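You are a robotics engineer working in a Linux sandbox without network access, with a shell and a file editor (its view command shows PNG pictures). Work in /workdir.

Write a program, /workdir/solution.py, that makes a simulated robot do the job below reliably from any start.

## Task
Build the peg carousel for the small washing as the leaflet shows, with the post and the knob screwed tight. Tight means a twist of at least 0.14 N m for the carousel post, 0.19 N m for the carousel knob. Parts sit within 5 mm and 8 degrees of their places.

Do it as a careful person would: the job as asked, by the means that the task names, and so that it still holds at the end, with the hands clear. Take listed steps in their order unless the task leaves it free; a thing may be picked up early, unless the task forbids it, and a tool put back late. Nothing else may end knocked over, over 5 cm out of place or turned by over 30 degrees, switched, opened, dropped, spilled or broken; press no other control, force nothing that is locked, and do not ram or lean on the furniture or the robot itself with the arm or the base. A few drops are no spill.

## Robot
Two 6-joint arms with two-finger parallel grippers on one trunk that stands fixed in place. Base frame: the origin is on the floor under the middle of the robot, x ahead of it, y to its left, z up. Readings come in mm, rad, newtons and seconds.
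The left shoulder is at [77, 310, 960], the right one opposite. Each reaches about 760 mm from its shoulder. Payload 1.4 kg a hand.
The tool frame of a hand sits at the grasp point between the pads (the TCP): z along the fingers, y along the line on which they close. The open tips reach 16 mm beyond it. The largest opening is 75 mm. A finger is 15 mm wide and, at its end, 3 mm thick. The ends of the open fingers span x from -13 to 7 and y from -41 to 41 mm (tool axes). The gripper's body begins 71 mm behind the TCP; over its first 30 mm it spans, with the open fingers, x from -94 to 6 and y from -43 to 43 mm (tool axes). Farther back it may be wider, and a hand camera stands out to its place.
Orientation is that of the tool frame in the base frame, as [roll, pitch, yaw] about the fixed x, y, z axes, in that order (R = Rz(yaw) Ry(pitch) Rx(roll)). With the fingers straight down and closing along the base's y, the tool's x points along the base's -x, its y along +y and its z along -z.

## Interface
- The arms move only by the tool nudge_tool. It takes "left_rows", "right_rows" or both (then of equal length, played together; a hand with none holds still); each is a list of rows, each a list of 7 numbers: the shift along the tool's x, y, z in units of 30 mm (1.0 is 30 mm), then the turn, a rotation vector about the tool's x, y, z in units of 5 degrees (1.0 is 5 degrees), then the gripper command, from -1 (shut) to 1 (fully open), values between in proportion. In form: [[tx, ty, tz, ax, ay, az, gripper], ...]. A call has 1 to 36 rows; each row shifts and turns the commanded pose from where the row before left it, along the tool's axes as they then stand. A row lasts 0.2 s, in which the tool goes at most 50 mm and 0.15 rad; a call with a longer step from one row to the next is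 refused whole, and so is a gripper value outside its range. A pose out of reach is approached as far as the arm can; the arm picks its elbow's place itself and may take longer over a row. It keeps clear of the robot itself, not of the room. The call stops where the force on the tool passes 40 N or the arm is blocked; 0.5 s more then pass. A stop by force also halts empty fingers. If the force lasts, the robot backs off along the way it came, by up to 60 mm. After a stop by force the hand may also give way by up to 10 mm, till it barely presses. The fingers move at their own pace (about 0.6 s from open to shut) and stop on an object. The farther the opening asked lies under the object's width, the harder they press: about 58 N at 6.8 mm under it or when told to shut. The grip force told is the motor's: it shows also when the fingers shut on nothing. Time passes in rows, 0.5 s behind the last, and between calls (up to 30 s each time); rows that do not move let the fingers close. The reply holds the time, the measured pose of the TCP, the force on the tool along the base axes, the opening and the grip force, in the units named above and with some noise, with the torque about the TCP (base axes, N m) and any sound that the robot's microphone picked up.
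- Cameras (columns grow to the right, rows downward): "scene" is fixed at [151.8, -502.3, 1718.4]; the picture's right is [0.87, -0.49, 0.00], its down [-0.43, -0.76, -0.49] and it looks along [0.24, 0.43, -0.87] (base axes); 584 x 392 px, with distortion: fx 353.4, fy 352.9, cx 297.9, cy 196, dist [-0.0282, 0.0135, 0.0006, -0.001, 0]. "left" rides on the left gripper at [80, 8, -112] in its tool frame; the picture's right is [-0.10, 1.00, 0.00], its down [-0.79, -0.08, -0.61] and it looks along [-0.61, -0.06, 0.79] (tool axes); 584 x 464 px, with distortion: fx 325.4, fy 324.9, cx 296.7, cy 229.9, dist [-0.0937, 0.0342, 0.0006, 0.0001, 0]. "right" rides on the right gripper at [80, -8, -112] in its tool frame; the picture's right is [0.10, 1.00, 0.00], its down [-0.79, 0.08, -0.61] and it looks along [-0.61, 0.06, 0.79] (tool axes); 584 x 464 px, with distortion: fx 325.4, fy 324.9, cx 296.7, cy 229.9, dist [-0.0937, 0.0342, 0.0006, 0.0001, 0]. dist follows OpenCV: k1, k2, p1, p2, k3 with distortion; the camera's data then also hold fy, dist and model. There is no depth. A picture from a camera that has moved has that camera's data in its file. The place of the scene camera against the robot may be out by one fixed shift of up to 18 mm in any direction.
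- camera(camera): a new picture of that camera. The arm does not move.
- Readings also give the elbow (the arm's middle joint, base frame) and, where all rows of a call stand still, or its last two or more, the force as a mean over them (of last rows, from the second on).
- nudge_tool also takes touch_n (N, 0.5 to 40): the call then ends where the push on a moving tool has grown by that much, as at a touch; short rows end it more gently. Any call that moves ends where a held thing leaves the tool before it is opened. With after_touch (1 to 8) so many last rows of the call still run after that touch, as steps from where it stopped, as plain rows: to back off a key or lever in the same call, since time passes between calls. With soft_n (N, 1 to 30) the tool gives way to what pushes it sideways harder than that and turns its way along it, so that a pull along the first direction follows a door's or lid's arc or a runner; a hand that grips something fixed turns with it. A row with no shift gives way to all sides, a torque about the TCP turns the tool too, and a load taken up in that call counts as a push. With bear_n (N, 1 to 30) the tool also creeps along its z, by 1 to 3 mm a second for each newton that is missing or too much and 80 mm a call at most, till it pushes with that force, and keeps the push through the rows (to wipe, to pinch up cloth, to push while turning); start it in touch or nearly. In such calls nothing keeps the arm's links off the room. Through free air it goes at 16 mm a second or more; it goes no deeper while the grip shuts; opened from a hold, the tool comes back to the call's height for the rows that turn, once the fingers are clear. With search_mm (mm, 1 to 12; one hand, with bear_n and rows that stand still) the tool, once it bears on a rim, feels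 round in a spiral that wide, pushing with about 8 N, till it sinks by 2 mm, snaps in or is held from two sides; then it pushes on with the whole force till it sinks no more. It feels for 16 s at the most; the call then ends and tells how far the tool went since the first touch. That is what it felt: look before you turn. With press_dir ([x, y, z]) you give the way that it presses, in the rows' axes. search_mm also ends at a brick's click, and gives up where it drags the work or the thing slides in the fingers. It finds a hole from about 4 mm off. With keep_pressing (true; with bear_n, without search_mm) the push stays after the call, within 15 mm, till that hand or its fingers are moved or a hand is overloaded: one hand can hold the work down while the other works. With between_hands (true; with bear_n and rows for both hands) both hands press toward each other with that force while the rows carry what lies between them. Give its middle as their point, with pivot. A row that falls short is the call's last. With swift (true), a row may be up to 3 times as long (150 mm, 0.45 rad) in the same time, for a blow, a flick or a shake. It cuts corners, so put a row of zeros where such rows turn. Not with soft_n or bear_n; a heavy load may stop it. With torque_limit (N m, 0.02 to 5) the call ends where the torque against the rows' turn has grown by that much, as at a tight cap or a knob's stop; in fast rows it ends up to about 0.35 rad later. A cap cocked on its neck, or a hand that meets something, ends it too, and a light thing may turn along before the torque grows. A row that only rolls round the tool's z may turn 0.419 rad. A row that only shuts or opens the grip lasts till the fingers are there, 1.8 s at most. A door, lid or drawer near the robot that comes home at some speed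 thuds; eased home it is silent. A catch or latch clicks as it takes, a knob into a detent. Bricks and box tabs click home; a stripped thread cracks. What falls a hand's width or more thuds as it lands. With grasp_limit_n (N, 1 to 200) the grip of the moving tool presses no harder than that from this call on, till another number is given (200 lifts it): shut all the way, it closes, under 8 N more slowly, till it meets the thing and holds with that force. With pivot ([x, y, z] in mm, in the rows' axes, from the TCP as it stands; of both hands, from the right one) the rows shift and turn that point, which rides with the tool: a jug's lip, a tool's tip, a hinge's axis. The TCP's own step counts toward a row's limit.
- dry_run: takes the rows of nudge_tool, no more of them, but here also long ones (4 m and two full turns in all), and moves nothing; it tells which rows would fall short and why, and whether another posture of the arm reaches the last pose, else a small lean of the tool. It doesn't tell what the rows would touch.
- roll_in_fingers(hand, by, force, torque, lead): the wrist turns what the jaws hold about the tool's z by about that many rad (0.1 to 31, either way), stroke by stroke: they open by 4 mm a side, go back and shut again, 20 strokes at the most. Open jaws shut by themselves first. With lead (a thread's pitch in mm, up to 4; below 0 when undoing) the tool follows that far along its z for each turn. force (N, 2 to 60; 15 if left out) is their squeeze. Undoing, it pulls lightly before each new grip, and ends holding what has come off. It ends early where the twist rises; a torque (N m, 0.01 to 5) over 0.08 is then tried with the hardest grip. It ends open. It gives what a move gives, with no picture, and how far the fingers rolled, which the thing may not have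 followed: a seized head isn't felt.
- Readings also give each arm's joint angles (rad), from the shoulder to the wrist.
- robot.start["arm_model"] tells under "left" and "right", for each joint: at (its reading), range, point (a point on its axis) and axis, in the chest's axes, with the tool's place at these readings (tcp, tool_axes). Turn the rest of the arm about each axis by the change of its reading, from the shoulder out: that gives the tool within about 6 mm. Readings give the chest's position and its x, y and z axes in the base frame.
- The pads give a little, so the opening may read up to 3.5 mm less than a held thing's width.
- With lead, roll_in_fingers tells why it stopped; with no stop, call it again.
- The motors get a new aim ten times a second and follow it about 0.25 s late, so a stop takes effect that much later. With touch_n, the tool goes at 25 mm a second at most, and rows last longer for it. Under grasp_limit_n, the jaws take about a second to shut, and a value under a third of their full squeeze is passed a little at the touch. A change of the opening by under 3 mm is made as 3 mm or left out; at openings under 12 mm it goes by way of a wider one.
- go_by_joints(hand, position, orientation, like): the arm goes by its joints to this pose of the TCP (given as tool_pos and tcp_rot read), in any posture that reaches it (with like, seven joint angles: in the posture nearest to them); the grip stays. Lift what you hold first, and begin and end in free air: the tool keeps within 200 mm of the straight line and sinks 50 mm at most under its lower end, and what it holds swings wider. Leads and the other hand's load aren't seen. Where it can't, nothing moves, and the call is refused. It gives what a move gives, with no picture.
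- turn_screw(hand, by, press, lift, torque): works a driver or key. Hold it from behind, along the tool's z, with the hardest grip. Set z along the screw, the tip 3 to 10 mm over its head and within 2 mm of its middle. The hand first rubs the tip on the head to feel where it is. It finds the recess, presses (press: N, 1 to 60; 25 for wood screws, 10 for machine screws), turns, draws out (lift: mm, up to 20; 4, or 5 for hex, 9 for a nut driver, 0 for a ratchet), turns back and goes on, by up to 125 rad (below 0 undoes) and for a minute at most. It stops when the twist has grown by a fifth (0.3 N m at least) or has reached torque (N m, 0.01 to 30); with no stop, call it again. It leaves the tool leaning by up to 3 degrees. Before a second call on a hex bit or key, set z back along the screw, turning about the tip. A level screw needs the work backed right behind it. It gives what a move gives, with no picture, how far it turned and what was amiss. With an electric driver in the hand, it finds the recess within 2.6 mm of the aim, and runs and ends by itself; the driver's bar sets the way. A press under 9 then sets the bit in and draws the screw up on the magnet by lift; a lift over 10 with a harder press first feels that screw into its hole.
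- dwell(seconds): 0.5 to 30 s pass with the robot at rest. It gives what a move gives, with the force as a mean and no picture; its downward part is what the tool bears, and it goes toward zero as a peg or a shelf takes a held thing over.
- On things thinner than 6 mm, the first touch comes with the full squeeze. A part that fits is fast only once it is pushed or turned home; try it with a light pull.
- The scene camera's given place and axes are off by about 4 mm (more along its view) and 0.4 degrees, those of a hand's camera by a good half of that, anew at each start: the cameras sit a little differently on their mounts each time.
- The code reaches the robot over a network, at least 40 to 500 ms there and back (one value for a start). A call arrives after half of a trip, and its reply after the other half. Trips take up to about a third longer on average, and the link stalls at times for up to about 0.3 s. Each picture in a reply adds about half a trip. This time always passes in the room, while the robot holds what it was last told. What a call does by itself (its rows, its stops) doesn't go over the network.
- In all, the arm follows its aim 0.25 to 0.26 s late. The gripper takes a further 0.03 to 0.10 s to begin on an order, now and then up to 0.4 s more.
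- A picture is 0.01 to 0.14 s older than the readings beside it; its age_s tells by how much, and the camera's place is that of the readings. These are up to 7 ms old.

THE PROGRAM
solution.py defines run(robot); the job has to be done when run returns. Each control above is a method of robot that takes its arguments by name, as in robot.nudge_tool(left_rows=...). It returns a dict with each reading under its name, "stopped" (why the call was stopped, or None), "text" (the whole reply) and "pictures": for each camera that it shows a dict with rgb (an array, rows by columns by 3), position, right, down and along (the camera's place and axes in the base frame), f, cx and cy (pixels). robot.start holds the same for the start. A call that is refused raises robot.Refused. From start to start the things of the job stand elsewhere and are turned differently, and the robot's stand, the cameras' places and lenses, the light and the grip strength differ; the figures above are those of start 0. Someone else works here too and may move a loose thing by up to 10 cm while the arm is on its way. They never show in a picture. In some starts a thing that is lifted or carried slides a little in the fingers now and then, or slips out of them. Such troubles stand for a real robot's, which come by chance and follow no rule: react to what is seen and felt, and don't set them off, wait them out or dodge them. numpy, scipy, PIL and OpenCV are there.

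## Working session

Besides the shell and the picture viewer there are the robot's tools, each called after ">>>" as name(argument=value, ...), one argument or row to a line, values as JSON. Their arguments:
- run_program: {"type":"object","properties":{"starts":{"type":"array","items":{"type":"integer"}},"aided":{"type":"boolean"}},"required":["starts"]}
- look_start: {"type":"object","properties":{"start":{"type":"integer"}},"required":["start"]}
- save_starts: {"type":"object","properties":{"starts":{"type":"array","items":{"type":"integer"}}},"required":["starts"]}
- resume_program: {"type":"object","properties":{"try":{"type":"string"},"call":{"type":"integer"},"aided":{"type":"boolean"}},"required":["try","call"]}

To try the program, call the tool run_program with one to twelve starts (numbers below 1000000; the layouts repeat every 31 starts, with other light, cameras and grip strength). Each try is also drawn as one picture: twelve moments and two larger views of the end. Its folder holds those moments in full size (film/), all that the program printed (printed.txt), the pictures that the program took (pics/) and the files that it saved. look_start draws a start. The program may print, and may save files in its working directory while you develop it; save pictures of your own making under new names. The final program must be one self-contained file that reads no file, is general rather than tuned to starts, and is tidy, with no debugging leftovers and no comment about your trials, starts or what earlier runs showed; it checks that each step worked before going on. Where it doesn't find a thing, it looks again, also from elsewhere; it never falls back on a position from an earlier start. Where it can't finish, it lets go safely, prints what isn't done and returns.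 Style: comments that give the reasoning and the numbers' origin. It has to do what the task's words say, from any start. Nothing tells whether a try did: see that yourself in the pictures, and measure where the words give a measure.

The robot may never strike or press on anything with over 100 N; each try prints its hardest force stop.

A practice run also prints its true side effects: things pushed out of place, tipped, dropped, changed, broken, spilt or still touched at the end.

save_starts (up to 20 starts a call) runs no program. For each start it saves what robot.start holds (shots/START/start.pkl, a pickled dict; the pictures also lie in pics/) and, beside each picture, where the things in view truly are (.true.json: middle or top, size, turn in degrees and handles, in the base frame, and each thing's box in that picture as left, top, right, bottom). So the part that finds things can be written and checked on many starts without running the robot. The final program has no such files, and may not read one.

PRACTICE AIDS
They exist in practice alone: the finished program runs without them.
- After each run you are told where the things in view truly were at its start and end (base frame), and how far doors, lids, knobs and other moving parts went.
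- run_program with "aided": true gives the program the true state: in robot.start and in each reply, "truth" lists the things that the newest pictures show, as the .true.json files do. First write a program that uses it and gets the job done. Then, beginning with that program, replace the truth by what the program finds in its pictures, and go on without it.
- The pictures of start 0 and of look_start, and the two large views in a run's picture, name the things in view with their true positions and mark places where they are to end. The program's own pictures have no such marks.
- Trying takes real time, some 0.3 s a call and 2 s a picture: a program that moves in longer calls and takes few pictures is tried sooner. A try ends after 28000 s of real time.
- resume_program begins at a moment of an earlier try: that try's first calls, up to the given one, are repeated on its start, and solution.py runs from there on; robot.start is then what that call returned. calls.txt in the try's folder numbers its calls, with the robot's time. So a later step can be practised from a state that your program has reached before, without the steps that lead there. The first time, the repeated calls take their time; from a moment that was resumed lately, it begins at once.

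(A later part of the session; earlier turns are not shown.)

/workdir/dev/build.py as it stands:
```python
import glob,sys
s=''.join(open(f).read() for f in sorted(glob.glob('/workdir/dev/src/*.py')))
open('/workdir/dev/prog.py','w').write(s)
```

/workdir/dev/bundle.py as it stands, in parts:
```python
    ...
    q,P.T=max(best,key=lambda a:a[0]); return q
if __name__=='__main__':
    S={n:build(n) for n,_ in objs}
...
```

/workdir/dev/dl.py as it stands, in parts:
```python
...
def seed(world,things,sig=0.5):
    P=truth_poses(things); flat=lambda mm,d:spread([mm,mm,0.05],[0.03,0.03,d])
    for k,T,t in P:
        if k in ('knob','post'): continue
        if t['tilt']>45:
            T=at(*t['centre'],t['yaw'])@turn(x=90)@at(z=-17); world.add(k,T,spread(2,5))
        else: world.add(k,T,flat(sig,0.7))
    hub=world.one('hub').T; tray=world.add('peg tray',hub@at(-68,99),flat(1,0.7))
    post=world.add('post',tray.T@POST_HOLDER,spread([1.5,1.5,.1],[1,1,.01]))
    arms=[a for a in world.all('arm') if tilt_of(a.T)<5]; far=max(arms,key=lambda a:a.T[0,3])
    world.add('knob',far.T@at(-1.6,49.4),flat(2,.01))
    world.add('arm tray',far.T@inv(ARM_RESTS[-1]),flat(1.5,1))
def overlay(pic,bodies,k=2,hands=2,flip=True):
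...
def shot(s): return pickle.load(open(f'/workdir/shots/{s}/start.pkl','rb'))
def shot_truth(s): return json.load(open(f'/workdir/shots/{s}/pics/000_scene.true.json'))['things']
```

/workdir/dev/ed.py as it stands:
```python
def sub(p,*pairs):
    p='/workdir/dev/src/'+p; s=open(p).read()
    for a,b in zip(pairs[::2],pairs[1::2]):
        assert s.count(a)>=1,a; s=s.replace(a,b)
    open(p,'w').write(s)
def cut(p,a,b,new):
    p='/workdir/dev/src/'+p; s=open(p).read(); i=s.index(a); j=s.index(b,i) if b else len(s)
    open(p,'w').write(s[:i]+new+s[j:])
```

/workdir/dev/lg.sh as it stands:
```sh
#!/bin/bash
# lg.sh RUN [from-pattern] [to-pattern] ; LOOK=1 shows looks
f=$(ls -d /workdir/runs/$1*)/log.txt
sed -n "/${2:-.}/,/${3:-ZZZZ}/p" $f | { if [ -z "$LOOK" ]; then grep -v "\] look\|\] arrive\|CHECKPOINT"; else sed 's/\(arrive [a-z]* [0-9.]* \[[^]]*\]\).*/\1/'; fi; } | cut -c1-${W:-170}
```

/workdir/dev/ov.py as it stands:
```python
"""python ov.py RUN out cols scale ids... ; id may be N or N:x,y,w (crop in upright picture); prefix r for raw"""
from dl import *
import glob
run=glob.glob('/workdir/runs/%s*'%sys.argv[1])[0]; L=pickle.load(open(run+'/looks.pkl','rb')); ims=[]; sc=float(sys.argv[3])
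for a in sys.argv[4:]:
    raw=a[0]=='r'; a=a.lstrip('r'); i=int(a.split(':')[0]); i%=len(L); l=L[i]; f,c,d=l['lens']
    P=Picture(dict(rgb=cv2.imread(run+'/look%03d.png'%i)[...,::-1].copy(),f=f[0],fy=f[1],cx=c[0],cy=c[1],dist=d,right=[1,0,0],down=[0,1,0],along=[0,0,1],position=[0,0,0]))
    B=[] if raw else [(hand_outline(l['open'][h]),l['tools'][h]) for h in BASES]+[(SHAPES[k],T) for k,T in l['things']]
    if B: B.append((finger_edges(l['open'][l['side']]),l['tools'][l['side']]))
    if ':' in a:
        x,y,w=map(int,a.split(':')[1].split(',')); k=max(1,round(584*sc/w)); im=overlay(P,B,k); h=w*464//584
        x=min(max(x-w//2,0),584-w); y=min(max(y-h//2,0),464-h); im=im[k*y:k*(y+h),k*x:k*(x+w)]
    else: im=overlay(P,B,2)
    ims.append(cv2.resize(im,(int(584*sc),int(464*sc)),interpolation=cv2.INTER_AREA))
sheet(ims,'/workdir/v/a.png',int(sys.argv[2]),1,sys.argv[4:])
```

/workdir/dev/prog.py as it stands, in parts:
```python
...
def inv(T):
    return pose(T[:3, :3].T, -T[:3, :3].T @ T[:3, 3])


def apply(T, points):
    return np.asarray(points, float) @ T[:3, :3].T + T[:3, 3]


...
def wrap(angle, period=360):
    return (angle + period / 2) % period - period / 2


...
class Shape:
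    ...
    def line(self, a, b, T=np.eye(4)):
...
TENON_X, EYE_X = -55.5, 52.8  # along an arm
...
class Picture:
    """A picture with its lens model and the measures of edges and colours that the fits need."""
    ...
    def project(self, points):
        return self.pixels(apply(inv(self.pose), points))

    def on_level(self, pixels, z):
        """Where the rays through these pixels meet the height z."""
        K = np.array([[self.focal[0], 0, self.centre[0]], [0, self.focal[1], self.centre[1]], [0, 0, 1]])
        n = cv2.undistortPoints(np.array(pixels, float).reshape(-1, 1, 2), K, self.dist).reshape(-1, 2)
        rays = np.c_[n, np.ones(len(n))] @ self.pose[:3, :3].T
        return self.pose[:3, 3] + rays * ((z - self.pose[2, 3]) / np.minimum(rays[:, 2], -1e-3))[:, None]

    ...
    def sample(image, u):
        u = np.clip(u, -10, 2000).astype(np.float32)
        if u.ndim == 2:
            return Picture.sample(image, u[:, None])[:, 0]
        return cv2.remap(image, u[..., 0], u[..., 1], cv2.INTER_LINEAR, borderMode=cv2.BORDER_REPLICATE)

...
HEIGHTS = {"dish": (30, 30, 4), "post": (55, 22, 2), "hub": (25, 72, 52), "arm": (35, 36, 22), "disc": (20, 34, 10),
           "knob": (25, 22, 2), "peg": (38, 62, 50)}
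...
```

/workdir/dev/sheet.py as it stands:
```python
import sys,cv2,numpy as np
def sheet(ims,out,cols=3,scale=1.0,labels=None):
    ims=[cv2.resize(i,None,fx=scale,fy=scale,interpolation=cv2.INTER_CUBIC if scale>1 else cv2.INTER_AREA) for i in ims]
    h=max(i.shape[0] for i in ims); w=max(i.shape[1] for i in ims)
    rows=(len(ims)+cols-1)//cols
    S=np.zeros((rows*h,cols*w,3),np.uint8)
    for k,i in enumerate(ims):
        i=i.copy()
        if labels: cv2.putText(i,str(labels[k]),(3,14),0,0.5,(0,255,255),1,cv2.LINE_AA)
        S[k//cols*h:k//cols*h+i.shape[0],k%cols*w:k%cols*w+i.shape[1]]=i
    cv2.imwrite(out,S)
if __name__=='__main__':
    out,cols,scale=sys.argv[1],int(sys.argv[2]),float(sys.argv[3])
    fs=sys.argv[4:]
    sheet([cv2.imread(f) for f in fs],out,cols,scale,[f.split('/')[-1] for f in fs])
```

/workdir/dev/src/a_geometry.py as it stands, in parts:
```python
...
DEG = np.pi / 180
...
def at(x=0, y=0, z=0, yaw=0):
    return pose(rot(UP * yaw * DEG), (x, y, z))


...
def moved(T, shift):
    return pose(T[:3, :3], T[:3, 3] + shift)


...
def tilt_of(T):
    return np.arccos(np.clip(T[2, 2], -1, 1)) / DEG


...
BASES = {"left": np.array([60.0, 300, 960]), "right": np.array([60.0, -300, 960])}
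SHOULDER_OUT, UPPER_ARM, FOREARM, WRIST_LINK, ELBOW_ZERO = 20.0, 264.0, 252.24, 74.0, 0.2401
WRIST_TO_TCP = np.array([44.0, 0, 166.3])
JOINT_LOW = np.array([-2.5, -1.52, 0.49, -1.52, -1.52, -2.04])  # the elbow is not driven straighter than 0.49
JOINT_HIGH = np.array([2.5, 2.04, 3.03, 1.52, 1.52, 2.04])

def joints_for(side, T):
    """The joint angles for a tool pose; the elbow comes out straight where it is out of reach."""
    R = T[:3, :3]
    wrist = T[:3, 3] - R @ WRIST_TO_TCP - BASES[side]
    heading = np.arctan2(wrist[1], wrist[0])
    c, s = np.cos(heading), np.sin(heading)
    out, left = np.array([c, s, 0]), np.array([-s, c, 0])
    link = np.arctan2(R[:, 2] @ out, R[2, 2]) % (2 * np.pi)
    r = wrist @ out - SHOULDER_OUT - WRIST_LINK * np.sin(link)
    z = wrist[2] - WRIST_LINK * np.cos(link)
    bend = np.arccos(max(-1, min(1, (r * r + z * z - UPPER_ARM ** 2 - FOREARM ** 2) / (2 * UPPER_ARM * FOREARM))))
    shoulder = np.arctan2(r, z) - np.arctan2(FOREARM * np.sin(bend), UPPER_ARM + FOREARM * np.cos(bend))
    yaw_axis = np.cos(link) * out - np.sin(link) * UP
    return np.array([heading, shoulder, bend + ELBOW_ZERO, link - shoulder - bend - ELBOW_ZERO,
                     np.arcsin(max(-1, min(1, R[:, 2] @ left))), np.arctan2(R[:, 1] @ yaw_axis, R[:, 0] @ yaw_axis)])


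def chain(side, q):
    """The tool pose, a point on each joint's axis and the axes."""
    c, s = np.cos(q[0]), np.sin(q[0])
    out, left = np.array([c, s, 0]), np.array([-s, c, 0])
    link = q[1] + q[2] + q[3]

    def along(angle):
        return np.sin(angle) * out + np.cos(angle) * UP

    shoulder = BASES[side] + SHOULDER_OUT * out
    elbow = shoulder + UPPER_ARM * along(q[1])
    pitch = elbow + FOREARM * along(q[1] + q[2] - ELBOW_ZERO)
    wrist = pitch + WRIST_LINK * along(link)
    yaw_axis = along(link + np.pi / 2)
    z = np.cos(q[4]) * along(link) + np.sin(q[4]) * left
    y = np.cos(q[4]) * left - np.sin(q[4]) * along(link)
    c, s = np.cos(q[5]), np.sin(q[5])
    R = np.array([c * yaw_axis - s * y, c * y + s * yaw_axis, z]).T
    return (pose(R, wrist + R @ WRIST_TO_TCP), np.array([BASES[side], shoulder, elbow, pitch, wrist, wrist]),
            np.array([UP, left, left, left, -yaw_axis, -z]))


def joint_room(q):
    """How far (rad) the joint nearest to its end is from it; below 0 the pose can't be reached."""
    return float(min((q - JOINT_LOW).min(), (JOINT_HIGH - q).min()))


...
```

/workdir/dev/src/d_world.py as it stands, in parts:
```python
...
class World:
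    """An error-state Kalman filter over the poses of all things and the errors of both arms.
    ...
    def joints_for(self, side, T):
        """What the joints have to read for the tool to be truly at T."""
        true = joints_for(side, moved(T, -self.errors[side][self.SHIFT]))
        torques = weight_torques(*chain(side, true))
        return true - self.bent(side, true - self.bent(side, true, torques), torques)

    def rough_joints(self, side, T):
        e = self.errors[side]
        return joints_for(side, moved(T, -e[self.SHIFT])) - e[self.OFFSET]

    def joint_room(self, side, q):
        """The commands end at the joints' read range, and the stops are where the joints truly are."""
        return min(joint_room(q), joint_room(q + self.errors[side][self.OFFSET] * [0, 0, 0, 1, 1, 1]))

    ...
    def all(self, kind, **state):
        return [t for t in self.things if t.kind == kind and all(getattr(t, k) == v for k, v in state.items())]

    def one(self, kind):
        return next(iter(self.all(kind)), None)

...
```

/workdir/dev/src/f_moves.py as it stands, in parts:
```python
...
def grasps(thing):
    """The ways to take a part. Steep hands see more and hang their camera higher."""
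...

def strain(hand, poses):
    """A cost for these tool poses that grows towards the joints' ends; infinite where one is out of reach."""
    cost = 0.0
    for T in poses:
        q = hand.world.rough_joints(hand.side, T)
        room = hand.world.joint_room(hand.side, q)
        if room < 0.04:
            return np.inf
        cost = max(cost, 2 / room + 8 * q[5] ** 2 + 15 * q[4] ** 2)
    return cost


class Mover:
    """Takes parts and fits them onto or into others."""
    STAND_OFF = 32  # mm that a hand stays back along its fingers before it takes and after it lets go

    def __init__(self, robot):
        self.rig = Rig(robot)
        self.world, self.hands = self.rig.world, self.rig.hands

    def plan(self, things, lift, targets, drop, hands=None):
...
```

```bash
cd /workdir/dev; ./lg.sh 026 "== screwpost" | grep -v "stroke "
```

```text
[71 112s] ===== screwpost
[71 112s] strokes left 0 61.23 -118.77
[82 146s] height [402.93 111.58 784.79]
[88 166s] height [403.07 111.82 784.42]
[94 187s] height [403.19 112.76 783.5 ]
[100 206s] height [403.12 112.95 782.85]
[106 226s] height [403.12 113.11 782.25]
[112 247s] height [403.24 113.1  781.74]
[118 267s] height [403.26 113.33 781.23]
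[124 287s] height [403.22 113.31 780.7 ]
[130 307s] height [396.71 109.81 780.49]
[134 326s] TEXT ['stopped in row 8 (left hand): the torque grew by the amount asked; the commanded pose is now the measured one'] | stopped
[135 327s] proof -2.75 [-0.08, -0.01, 0.16] [-1.7, 2.7, -9.1]
[136 328s] proof -4.12 [-0.01, 0.24, 0.39] [2.6, -4.0, -0.2]
[136 328s] tight after 1781.39
[139 331s] foot [397. 106. 771.] tilt 0 yaw 173.0 d[0.1 1.3 0. ]
[139 331s] ===== hub
[139 331s] hub left grasp cost 40 seat 23
[149 344s] in hand [ 1.41  0.91 -0.03  0.22 -0.65 -0.16]
[155 355s] aligned [-0.06  0.07 55.36]
[157 356s] lowered to 47 [ 0.03 -0.17 47.51] [1.8, -1.2, 0.7]
[159 360s] lowered to -1.5 [ 6.54  3.46 -0.83] [-0.4, -0.4, 2.4]
[178 386s] aligned [-0.6  -0.24 54.92]
[180 388s] lowered to 47 [ 0.04 -0.11 47.85] [1.6, -1.5, 1.8]
[182 391s] lowered to -1.5 [ 0.39  0.43 -0.87] [-0.2, 0.8, 1.8]
[185 394s] after [-0.03  0.28 -0.11 -0.18  0.04  0.05]
[185 394s] foot [397. 106. 771.] tilt 0 yaw 173.0 d[-0.4  0.1  0. ]; hub [397. 106. 953.] tilt 0 yaw -55.0 d[0.2 0.6 1.1]
[185 394s] ===== arm1
[185 394s] arm left grasp cost 7.0 seat 3
[194 409s] in hand [-2.76  0.23  0.05  0.51 -0.07 -0.14]
[206 430s] aligned [ 0.14  0.23 24.34]
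[208 431s] lowered to 17 [-0.32 -0.23 17.19] [2.5, -0.6, 0.4]
[210 433s] lowered to -1.5 [-0.4  -0.19  0.42] [0.3, -1.2, 0.2]
[213 436s] after [ 0.89 -0.   -0.55 -0.29  1.81  0.45]
[213 436s] foot [397. 106. 771.] tilt 0 yaw 173.0 d[-0.1  0.1  0. ]; arm [348. 177. 946.] tilt 5 yaw 125.0 d[-1.7  1.7  4.6]; arm [401. 428. 778.] tilt 0 yaw -83.0 d[0.  
[213 436s] ===== arm2
[213 436s] arm left grasp cost 7.0 seat 3
[222 451s] in hand [-2.77 -0.21  0.6  -0.18 -0.22 -0.39]
[234 472s] aligned [-0.26 -0.25 24.68]
[236 473s] lowered to 17 [-0.78 -0.44 18.17] [2.1, -2.3, 0.4]
[238 475s] lowered to -1.5 [-0.82 -0.96  0.28] [1.0, -1.7, 1.7]
[241 478s] after [ 0.24 -0.56 -0.29  0.65  3.15 -0.71]
[241 478s] foot [397. 106. 771.] tilt 0 yaw 173.0 d[0.5 0.6 0.1]; arm [350. 179. 946.] tilt 4 yaw 124.0 d[-3.1 -0.1  3.5]; arm [311. 100. 946.] tilt 4 yaw -176.0 d[-1.2  
[241 478s] ===== arm3
[241 478s] arm left grasp cost 17.0 seat 3
[250 494s] in hand [-0.81  0.02 -0.67 -0.13  2.47 -0.16]
[271 525s] aligned [-0.71 -0.47 23.51]
[273 526s] lowered to 17 [-1.27  0.1  17.35] [-0.4, -0.5, 0.5]
[275 528s] lowered to -1.5 [-0.55 -0.42 -0.45] [0.3, -1.0, 4.4]
[278 531s] after [-1.33 -0.03 -0.88  0.31  2.5  -0.36]
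[278 531s] foot [397. 106. 771.] tilt 0 yaw 173.0 d[0.4 0.6 0.1]; arm [348. 178. 947.] tilt 4 yaw 125.0 d[-1.   1.   2.4]; arm [311.  99. 946.] tilt 4 yaw -175.0 d[-1.   
```

```bash
cd /workdir/dev; grep -A3 "^\[157 " ../runs/026_start0/log.txt | cut -c1-170 | head -5; grep -A8 "^\[159 " ../runs/026_start0/log.txt | grep look | cut -c1-170 | head; n=$(grep "^\[159 " ../runs/026_start0/log.txt | grep look | sed 's/.*look \([0-9]*\).*/\1/'); python3 ov.py 026 3 0.7 $n -3 -1; stat -c %y ../runs/026_start0/look000.png ../runs/026_start0/film.png
```

```text
[157 356s] look 41 left hub* 0.76/0.2 peg t 0.64/0.6 disc 0.69/0.2 post 0.61/0.2 peg 0.67/0.0 peg 0.69/0.0 peg 0.76/0.0 peg 0.77/0.0
[157 356s] lowered to 47 [ 0.03 -0.17 47.51] [1.8, -1.2, 0.7]
[159 360s] look 42 left hub* 0.76(c0.6)/0.1 peg t 0.61/1.9 disc 0.67/0.2 post 0.44/0.2 post 0.74/5.9 post 0.74/5.9 peg 0.79/0.1 peg 0.77/0.0 dish 0.08/1.3 peg 0.76/0.0
[159 360s] lowered to -1.5 [ 6.54  3.46 -0.83] [-0.4, -0.4, 2.4]
[163 368s] arrive left 3.51 [-35.  -6. 104.  38.   8.   3.] [-1. -1.  1. -1.  1.  1.] -0.07  0.25 -0.26  1.00  0.29  0.04 | -0.18 -0.06  0.29  0.47  0.22  0.06 |  0.02  0
[159 360s] look 42 left hub* 0.76(c0.6)/0.1 peg t 0.61/1.9 disc 0.67/0.2 post 0.44/0.2 post 0.74/5.9 post 0.74/5.9 peg 0.79/0.1 peg 0.77/0.0 dish 0.08/1.3 peg 0.76/0.0
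[164 368s] look 43 left hub* 0.76/0.1 peg t 0.63/1.8 disc 0.69/0.1 post 0.49/0.6 post 0.66/5.9 post 0.66/5.9 peg 0.64/0.0 peg 0.70/0.1 peg 0.72/0.0 peg 0.77/0.1
[168 373s] look 44 left hub* 0.76/0.1 peg t 0.62/0.6 disc 0.69/0.1 post 0.64/0.2 peg 0.67/0.0 peg 0.75/0.0 peg 0.79/0.1 peg 0.73/0.0
[172 378s] look 45 left hub* 0.76/0.1 peg t 0.60/1.1 disc 0.68/0.3 post 0.61/0.2 peg 0.67/0.0 peg 0.60/0.0 peg 0.76/0.0 peg 0.69/0.0
[176 384s] look 46 left hub* 0.75(c0.6)/0.0 peg t 0.59/0.5 disc 0.67/0.3 post 0.53/0.1 post 0.55/0.8 peg 0.67/0.0 peg 0.60/0.1 peg 0.73/0.0 peg 0.75/0.1
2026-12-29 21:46:23.752365657 +0000
1970-01-01 00:00:00.000000000 +0000
```

View /workdir/v/a.png

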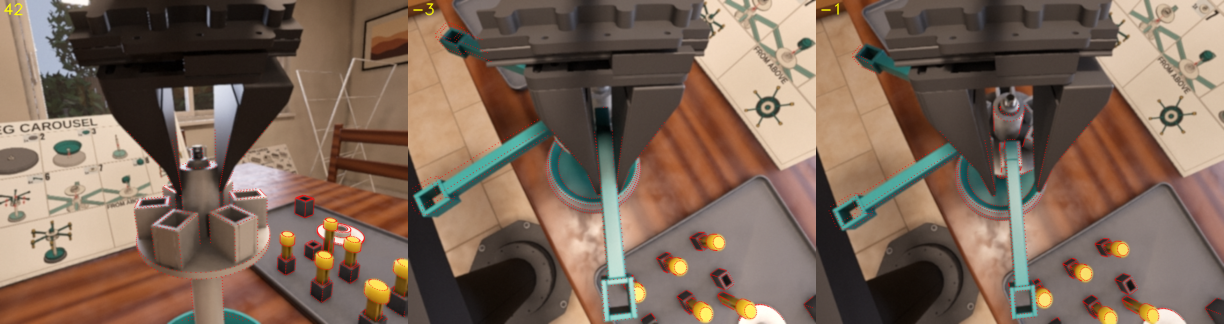

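```bash
cd /workdir/dev; python3 - <<'E'
from ed import *
cut('a_geometry.py','def joints_for(side, T):','def chain','''def joints_for(side, T):
    """The joint angles for a tool pose, or for an array of them; the elbow comes out straight where out of reach."""
    wx, wy, wz = np.moveaxis(T[..., :3, 3] - T[..., :3, :3] @ WRIST_TO_TCP - BASES[side], -1, 0)
    heading = np.arctan2(wy, wx)
    c, s = np.cos(heading)[..., None], np.sin(heading)[..., None]
    # The tool's three axes along the arm's plane, across it and upward.
    out, across, up = c * T[..., 0, :3] + s * T[..., 1, :3], c * T[..., 1, :3] - s * T[..., 0, :3], T[..., 2, :3]
    link = np.arctan2(out[..., 2], up[..., 2]) % (2 * np.pi)
    r, z = np.hypot(wx, wy) - SHOULDER_OUT - WRIST_LINK * np.sin(link), wz - WRIST_LINK * np.cos(link)
    bend = np.arccos(np.clip((r * r + z * z - UPPER_ARM ** 2 - FOREARM ** 2) / (2 * UPPER_ARM * FOREARM), -1, 1))
    shoulder = np.arctan2(r, z) - np.arctan2(FOREARM * np.sin(bend), UPPER_ARM + FOREARM * np.cos(bend))
    yaw_axis = np.cos(link)[..., None] * out - np.sin(link)[..., None] * up
    return np.stack([heading, shoulder, bend + ELBOW_ZERO, link - shoulder - bend - ELBOW_ZERO,
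                     np.arcsin(np.clip(across[..., 2], -1, 1)), np.arctan2(yaw_axis[..., 1], yaw_axis[..., 0])], -1)


''')
sub('a_geometry.py','    return float(min((q - JOINT_LOW).min(), (JOINT_HIGH - q).min()))','    return np.minimum(q - JOINT_LOW, JOINT_HIGH - q).min(-1)')
sub('d_world.py','joints_for(side, moved(T, -e[self.SHIFT])) - e[self.OFFSET]','joints_for(side, at(*-e[self.SHIFT]) @ T) - e[self.OFFSET]','return min(joint_room(q), joint_room(','return np.minimum(joint_room(q), joint_room(')
cut('f_moves.py','def strain','class Mover','''def strain(hand, poses):
    """A cost that grows towards the joints' ends, infinite out of reach: the worst of some tool poses (or arrays)."""
    q = hand.world.rough_joints(hand.side, np.array(poses))
    room = hand.world.joint_room(hand.side, q)
    return np.where(room > 0.04, 2 / np.maximum(room, 0.04) + 8 * q[..., 5] ** 2 + 15 * q[..., 4] ** 2, np.inf).max(0)


''')
E
python3 build.py
cat > feas.py <<'E'
from dl import *
class H:
    def __init__(s,W,side): s.world=W; s.side=side
def world(s):
    W=World({k:np.eye(4) for k in BASES},{k:np.zeros(6) for k in BASES}); seed(W,shot_truth(s))
    for k in BASES: W.errors[k][3]=OFF*DEG
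    return W
OFF=3
G={}
def gr(t):
    if t.kind not in G:
        g=list(grasps(t)); G[t.kind]=np.array([x.first for x in g]),np.array([x.T for x in g]),np.array([x.cost for x in g])
    return G[t.kind]
back=at(z=-32)
def pick(h,t):
    F,T,c=gr(t); P=t.T@F; return c+strain(h,(P,P@back,at(z=HEIGHTS[t.kind][0])@P))
def put(h,t,S):
    F,T,c=gr(t); P=np.array(S)[:,None]@T; return strain(h,(P,at(z=HEIGHTS[t.kind][1])@P))
Z={'dish':20,'post':30,'hub':174,'disc':212,'knob':232}
def evaluate(W,xy,yaw=0,picks=None):
    hs=[H(W,s) for s in BASES]; out={}; F=at(*xy,755)
    for k,z in Z.items():
        t=W.one(k); c=[(picks[h.side,t]+put(h,t,[F@at(z=z,yaw=y) for y in range(0,360,30)])).min() for h in hs]; out[k]=min(c)
    A=[F@at(z=178,yaw=yaw+60*k)@at(86.5) for k in range(6)]
    for k,S in (('arm',A),('peg',[a@at(EYE_X,0,-16,y) for a in A for y in (0,180)])):
        ts=[t for t in W.all(k) if tilt_of(t.T)<20]; P={h.side:put(h,ts[0],S) for h in hs}
        C=np.array([np.min([(picks[h.side,t]+P[h.side]).min(1) for h in hs],0) for t in ts])
        out[k]=C if k=='arm' else C.reshape(len(ts),6,2).min(2)
    return out
from scipy.optimize import linear_sum_assignment as lsa
def match(C):
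    C=np.minimum(C,1e4); i,j=lsa(C**2); return C[i,j].max()
if __name__=='__main__':
  for s in range(31):
    W=world(s); picks={(side,t):pick(H(W,side),t) for side in BASES for t in W.things if t.kind in HEIGHTS}
    hub=W.one('hub').T; ay=W.one('arm tray').T[1,3]; res=[]
    for x in range(300,521,40):
        for y in np.arange(hub[1,3]+202+85,ay-169-84,30):
            if x<hub[0,3]-5: continue
            o=evaluate(W,(x,y),0,picks); best=[]
            for yaw in (0,20,40):
                o=evaluate(W,(x,y),yaw,picks) if yaw else o
                best.append((max(match(o['arm']),match(o['peg'])),match(o['arm']),match(o['peg'])))
            b=min(best); one=max(o[k] for k in Z)
            res.append((max(one,b[0]),x,round(y),[round(min(o[k],999)) for k in Z],round(min(b[1],999)),round(min(b[2],999)),round(min(max(x[0] for x in best),999)),'spin',round(min(999,o['arm'].min(1).max())),round(min(999,o['peg'].min(1).max()))))
    res.sort(key=lambda r:r[0]); print(s,hub[:2,3],round(ay),sum(r[0]<999 for r in res),len(res),res[0][1:] if res else None)
E
time python3 feas.py
```

```text
0 [ 375. -236.] 446 13 20 (380, 171, [17, 48, 47, 53, 39], 76, 52, 78, 'spin', 76, 38)
1 [ 330. -222.] 443 15 25 (340, 185, [16, 47, 40, 51, 29], 62, 44, 71, 'spin', 32, 37)
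2 [ 345. -109.] 527 0 20 (340, 178, [15, 47, 30, 37, 34], 999, 44, 999, 'spin', 38, 32)
3 [ 381. -249.] 398 8 16 (380, 128, [16, 46, 50, 47, 37], 70, 50, 80, 'spin', 58, 37)
4 [ 320. -273.] 400 15 25 (340, 134, [13, 38, 48, 42, 30], 59, 43, 66, 'spin', 35, 36)
5 [ 350. -258.] 375 10 16 (380, 119, [14, 41, 48, 47, 29], 66, 47, 67, 'spin', 36, 38)
6 [ 350. -144.] 553 0 24 (380, 143, [15, 47, 32, 40, 38], 999, 45, 999, 'spin', 50, 33)
7 [ 389. -193.] 495 0 15 (420, 94, [17, 47, 41, 46, 40], 999, 58, 999, 'spin', 69, 37)
8 [370. -56.] 591 0 16 (380, 231, [14, 58, 29, 33, 50], 999, 39, 999, 'spin', 95, 35)
9 [ 277. -131.] 568 0 36 (300, 156, [13, 38, 30, 31, 29], 999, 44, 999, 'spin', 28, 32)
10 [ 330. -229.] 482 0 30 (340, 58, [12, 37, 40, 34, 31], 999, 47, 999, 'spin', 34, 31)
11 [ 390. -150.] 535 0 15 (420, 137, [19, 49, 38, 49, 41], 999, 55, 999, 'spin', 56, 38)
12 [ 368. -120.] 540 0 16 (380, 167, [16, 49, 31, 40, 46], 999, 48, 999, 'spin', 78, 34)
13 [ 369. -149.] 506 3 16 (380, 228, [19, 58, 34, 46, 45], 109, 46, 145, 'spin', 85, 37)
14 [394. -82.] 618 0 18 (420, 205, [17, 59, 31, 38, 52], 999, 46, 999, 'spin', 76, 33)
15 [ 329. -271.] 375 13 20 (340, 106, [13, 37, 44, 38, 29], 59, 45, 64, 'spin', 37, 33)
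16 [ 390. -128.] 588 0 18 (420, 159, [18, 55, 34, 46, 47], 999, 48, 999, 'spin', 71, 32)
17 [ 396. -197.] 471 0 15 (420, 90, [17, 48, 45, 46, 39], 999, 59, 999, 'spin', 64, 37)
18 [ 377. -190.] 487 12 20 (380, 217, [22, 57, 40, 56, 39], 77, 50, 81, 'spin', 77, 39)
19 [ 325. -170.] 498 0 25 (340, 117, [14, 38, 32, 38, 30], 999, 39, 999, 'spin', 31, 33)
20 [ 320. -186.] 501 4 25 (340, 221, [16, 56, 36, 46, 31], 102, 41, 103, 'spin', 34, 32)
21 [340. -71.] 603 0 25 (340, 216, [13, 55, 29, 30, 41], 999, 44, 999, 'spin', 56, 31)
22 [ 284. -183.] 469 13 24 (300, 194, [15, 46, 32, 39, 27], 68, 44, 75, 'spin', 31, 31)
23 [ 304. -168.] 491 10 24 (300, 209, [14, 47, 32, 38, 28], 92, 51, 96, 'spin', 31, 30)
24 [ 399. -189.] 499 0 15 (420, 98, [18, 49, 42, 46, 38], 999, 56, 999, 'spin', 55, 37)
25 [ 370. -162.] 501 4 20 (380, 245, [18, 62, 37, 47, 41], 91, 45, 92, 'spin', 82, 37)
26 [ 334. -112.] 579 10 30 (340, 295, [15, 67, 30, 38, 39], 113, 49, 114, 'spin', 69, 30)
27 [ 378. -126.] 541 0 20 (380, 161, [19, 48, 32, 46, 46], 999, 45, 999, 'spin', 78, 33)
28 [ 278. -144.] 526 15 30 (300, 263, [14, 57, 31, 35, 30], 66, 54, 67, 'spin', 34, 29)
29 [ 375. -212.] 412 8 12 (380, 135, [16, 46, 46, 47, 37], 68, 46, 75, 'spin', 55, 37)
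30 [ 329. -178.] 498 9 25 (340, 229, [18, 56, 35, 46, 31], 73, 42, 73, 'spin', 33, 33)
real	1m15.800s
user	1m3.306s
sys	0m9.038s
```

```bash
cd /workdir/dev; python3 - <<'E'
from dl import *
ims=[]
for s in (1,2,3,5,28,29,30):
    S=shot(s); P=Picture(S['pictures']['left']); tr=shot_truth(s)
    arms=[t for t in tr if t['name']=='carousel arm']; up=[t for t in arms if t['tilt']<5]; far=max(up,key=lambda t:t['centre'][0]); F=at(*far['centre'],far['yaw'])
    print(s,[(apply(inv(F),t['centre']).round(0).tolist(),wrap(t['yaw']-far['yaw']),t['tilt']) for t in arms if t['tilt']>=5],[round(apply(inv(F),t['centre'])[1]) for t in up],far['centre'],far['yaw'])
    c=np.mean([t['centre'] for t in arms],0); u=P.project(c).astype(int); im=np.pad(P.rgb[...,::-1],((150,150),(150,150),(0,0)))[u[1]+50:u[1]+250,u[0]+50:u[0]+250][::-1,::-1]
    ims.append(cv2.resize(im,None,fx=1.6,fy=1.6,interpolation=cv2.INTER_CUBIC))
sheet(ims,'/workdir/v/a.png',4,1,[str(s) for s in (1,2,3,5,28,29,30)])
E
```

```text
1 [([-99.0, -120.0, -10.0], 91.0, 90), ([-50.0, -83.0, -9.0], -1.0, 10)] [-220, -176, -44, 0] [524.0, 436.0, 778.0] -91.0
2 [([-10.0, -33.0, -10.0], -80.0, 90)] [-219, -175, -131, -87, 0] [524.0, 517.0, 778.0] -93.0
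3 [([-30.0, -97.0, -10.0], 11.0, 90)] [-220, -176, -132, -44, 0] [574.0, 389.0, 778.0] -92.0
5 [([-101.0, -145.0, -10.0], 95.0, 90)] [-220, -176, -88, -44, 0] [528.0, 371.0, 778.0] -89.0
28 [([-99.0, -144.0, -10.0], 99.0, 90)] [-219, -176, -88, -43, 0] [474.0, 532.0, 778.0] -82.0
29 [([14.0, -57.0, -10.0], -97.0, 90)] [-219, -175, -131, -87, 0] [567.0, 409.0, 778.0] -88.0
30 [([-71.0, -92.0, -10.0], -1.0, 90)] [-220, -176, -132, -44, 0] [518.0, 494.0, 778.0] -89.0
```

View /workdir/v/a.png

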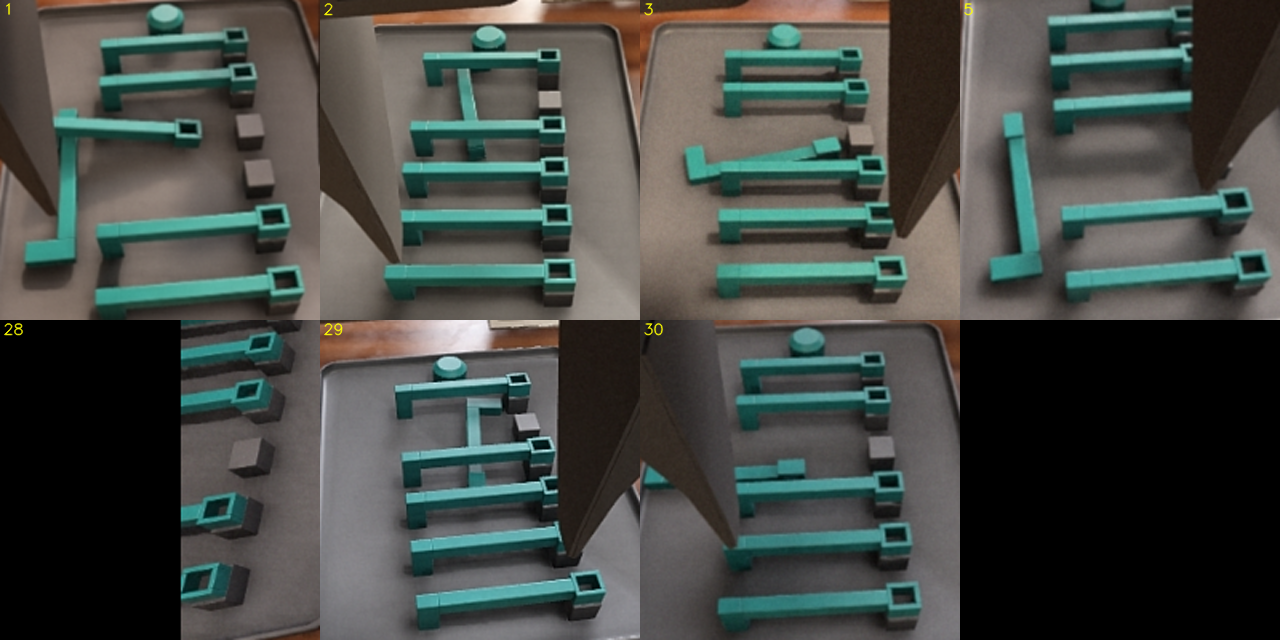

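```bash
cd /workdir/dev; python3 - <<'E'
from dl import *
ims=[]
for s in range(31):
    S=shot(s); P=Picture(S['pictures']['scene']); tr=shot_truth(s)
    if s in (0,2,8,9,14,15,26,29):
        xs,ys=np.meshgrid(np.arange(1100,150,-3.),np.arange(900,-600,-3.),indexing='ij'); u=P.project(np.stack([xs,ys,755+0*xs],-1))
        im=Picture.sample(P.rgb[...,::-1].copy(),u)
        for x in range(200,1100,200): cv2.line(im,(0,(1100-x)//3),(8,(1100-x)//3),(0,255,0))
        ims.append(cv2.resize(im,None,fx=.8,fy=.8,interpolation=cv2.INTER_AREA))
    r,g,b=cv2.split(P.smooth); m=((b/r>.62)&(g>135)&(r/g>.95)).astype(np.uint8)
    vv,uu=np.mgrid[:m.shape[0],:m.shape[1]]; w=P.on_level(np.c_[uu.ravel(),vv.ravel()],755).reshape(*m.shape,3)
    m&=((w[...,0]>450)&(w[...,0]<1300)&(abs(w[...,1]-300)<700)).astype(np.uint8); m=cv2.morphologyEx(m,cv2.MORPH_OPEN,np.ones((3,3)))
    n,l,st,_=cv2.connectedComponentsWithStats(m); k=1+st[1:,4].argmax(); p=w[l==k]; f=[t['centre'] for t in tr if 'foot' in t['name']][0]
    near=p[p[:,0]<np.percentile(p[:,0],12)]
    print(s,st[k,4],'foot',f[:2],'near x %.0f y %.0f..%.0f'%(np.percentile(p[:,0],1)-f[0],near[:,1].min()-f[1],near[:,1].max()-f[1]),end=' | ')
sheet(ims,'/workdir/v/a.png',4,1,[str(s) for s in (0,2,8,9,14,15,26,29)])
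E
```

```text
0 9421 foot [521.0, 179.0] near x 183 y -239..218 | 1 15647 foot [477.0, 139.0] near x 191 y -228..217 | 2 7193 foot [453.0, 264.0] near x 169 y -331..223 | 3 18228 foot [567.0, 119.0] near x 137 y -233..212 | 4 14993 foot [465.0, 99.0] near x 220 y -232..217 | 5 16755 foot [428.0, 99.0] near x 248 y -286..294 | 6 13071 foot [468.0, 251.0] near x 195 y -123..448 | 7 11988 foot [556.0, 206.0] near x 157 y -254..190 | 8 26892 foot [504.0, 302.0] near x 237 y -452..209 | 9 22957 foot [459.0, 286.0] near x -4 y 435..664 | 10 6897 foot [530.0, 133.0] near x 125 y -210..249 | 11 11468 foot [564.0, 205.0] near x 151 y -240..210 | 12 29048 foot [469.0, 252.0] near x 215 y -316..378 | 13 10073 foot [542.0, 202.0] near x 162 y -206..246 | 14 13816 foot [476.0, 285.0] near x 237 y -236..216 | 15 20617 foot [480.0, 76.0] near x 198 y -315..228 | 16 17437 foot [561.0, 277.0] near x 158 y -249..192 | 17 14825 foot [578.0, 191.0] near x 121 y -217..227 | 18 8358 foot [523.0, 212.0] near x 192 y -227..209 | 19 9392 foot [484.0, 177.0] near x 187 y -192..248 | 20 10926 foot [431.0, 229.0] near x 236 y -283..200 | 21 8737 foot [450.0, 335.0] near x 316 y -713..-292 | 22 25295 foot [400.0, 225.0] near x 207 y -261..183 | 23 36424 foot [462.0, 225.0] near x 32 y -284..498 | 24 15144 foot [534.0, 205.0] near x 179 y -226..229 | 25 9494 foot [486.0, 181.0] near x 228 y -192..260 | 26 8752 foot [481.0, 223.0] near x 200 y -237..228 | 27 15063 foot [508.0, 245.0] near x 197 y -235..215 | 28 13505 foot [437.0, 231.0] near x 182 y -276..181 | 29 16171 foot [502.0, 153.0] near x 208 y -249..209 | 30 8507 foot [411.0, 207.0] near x 248 y -219..236 | 
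```

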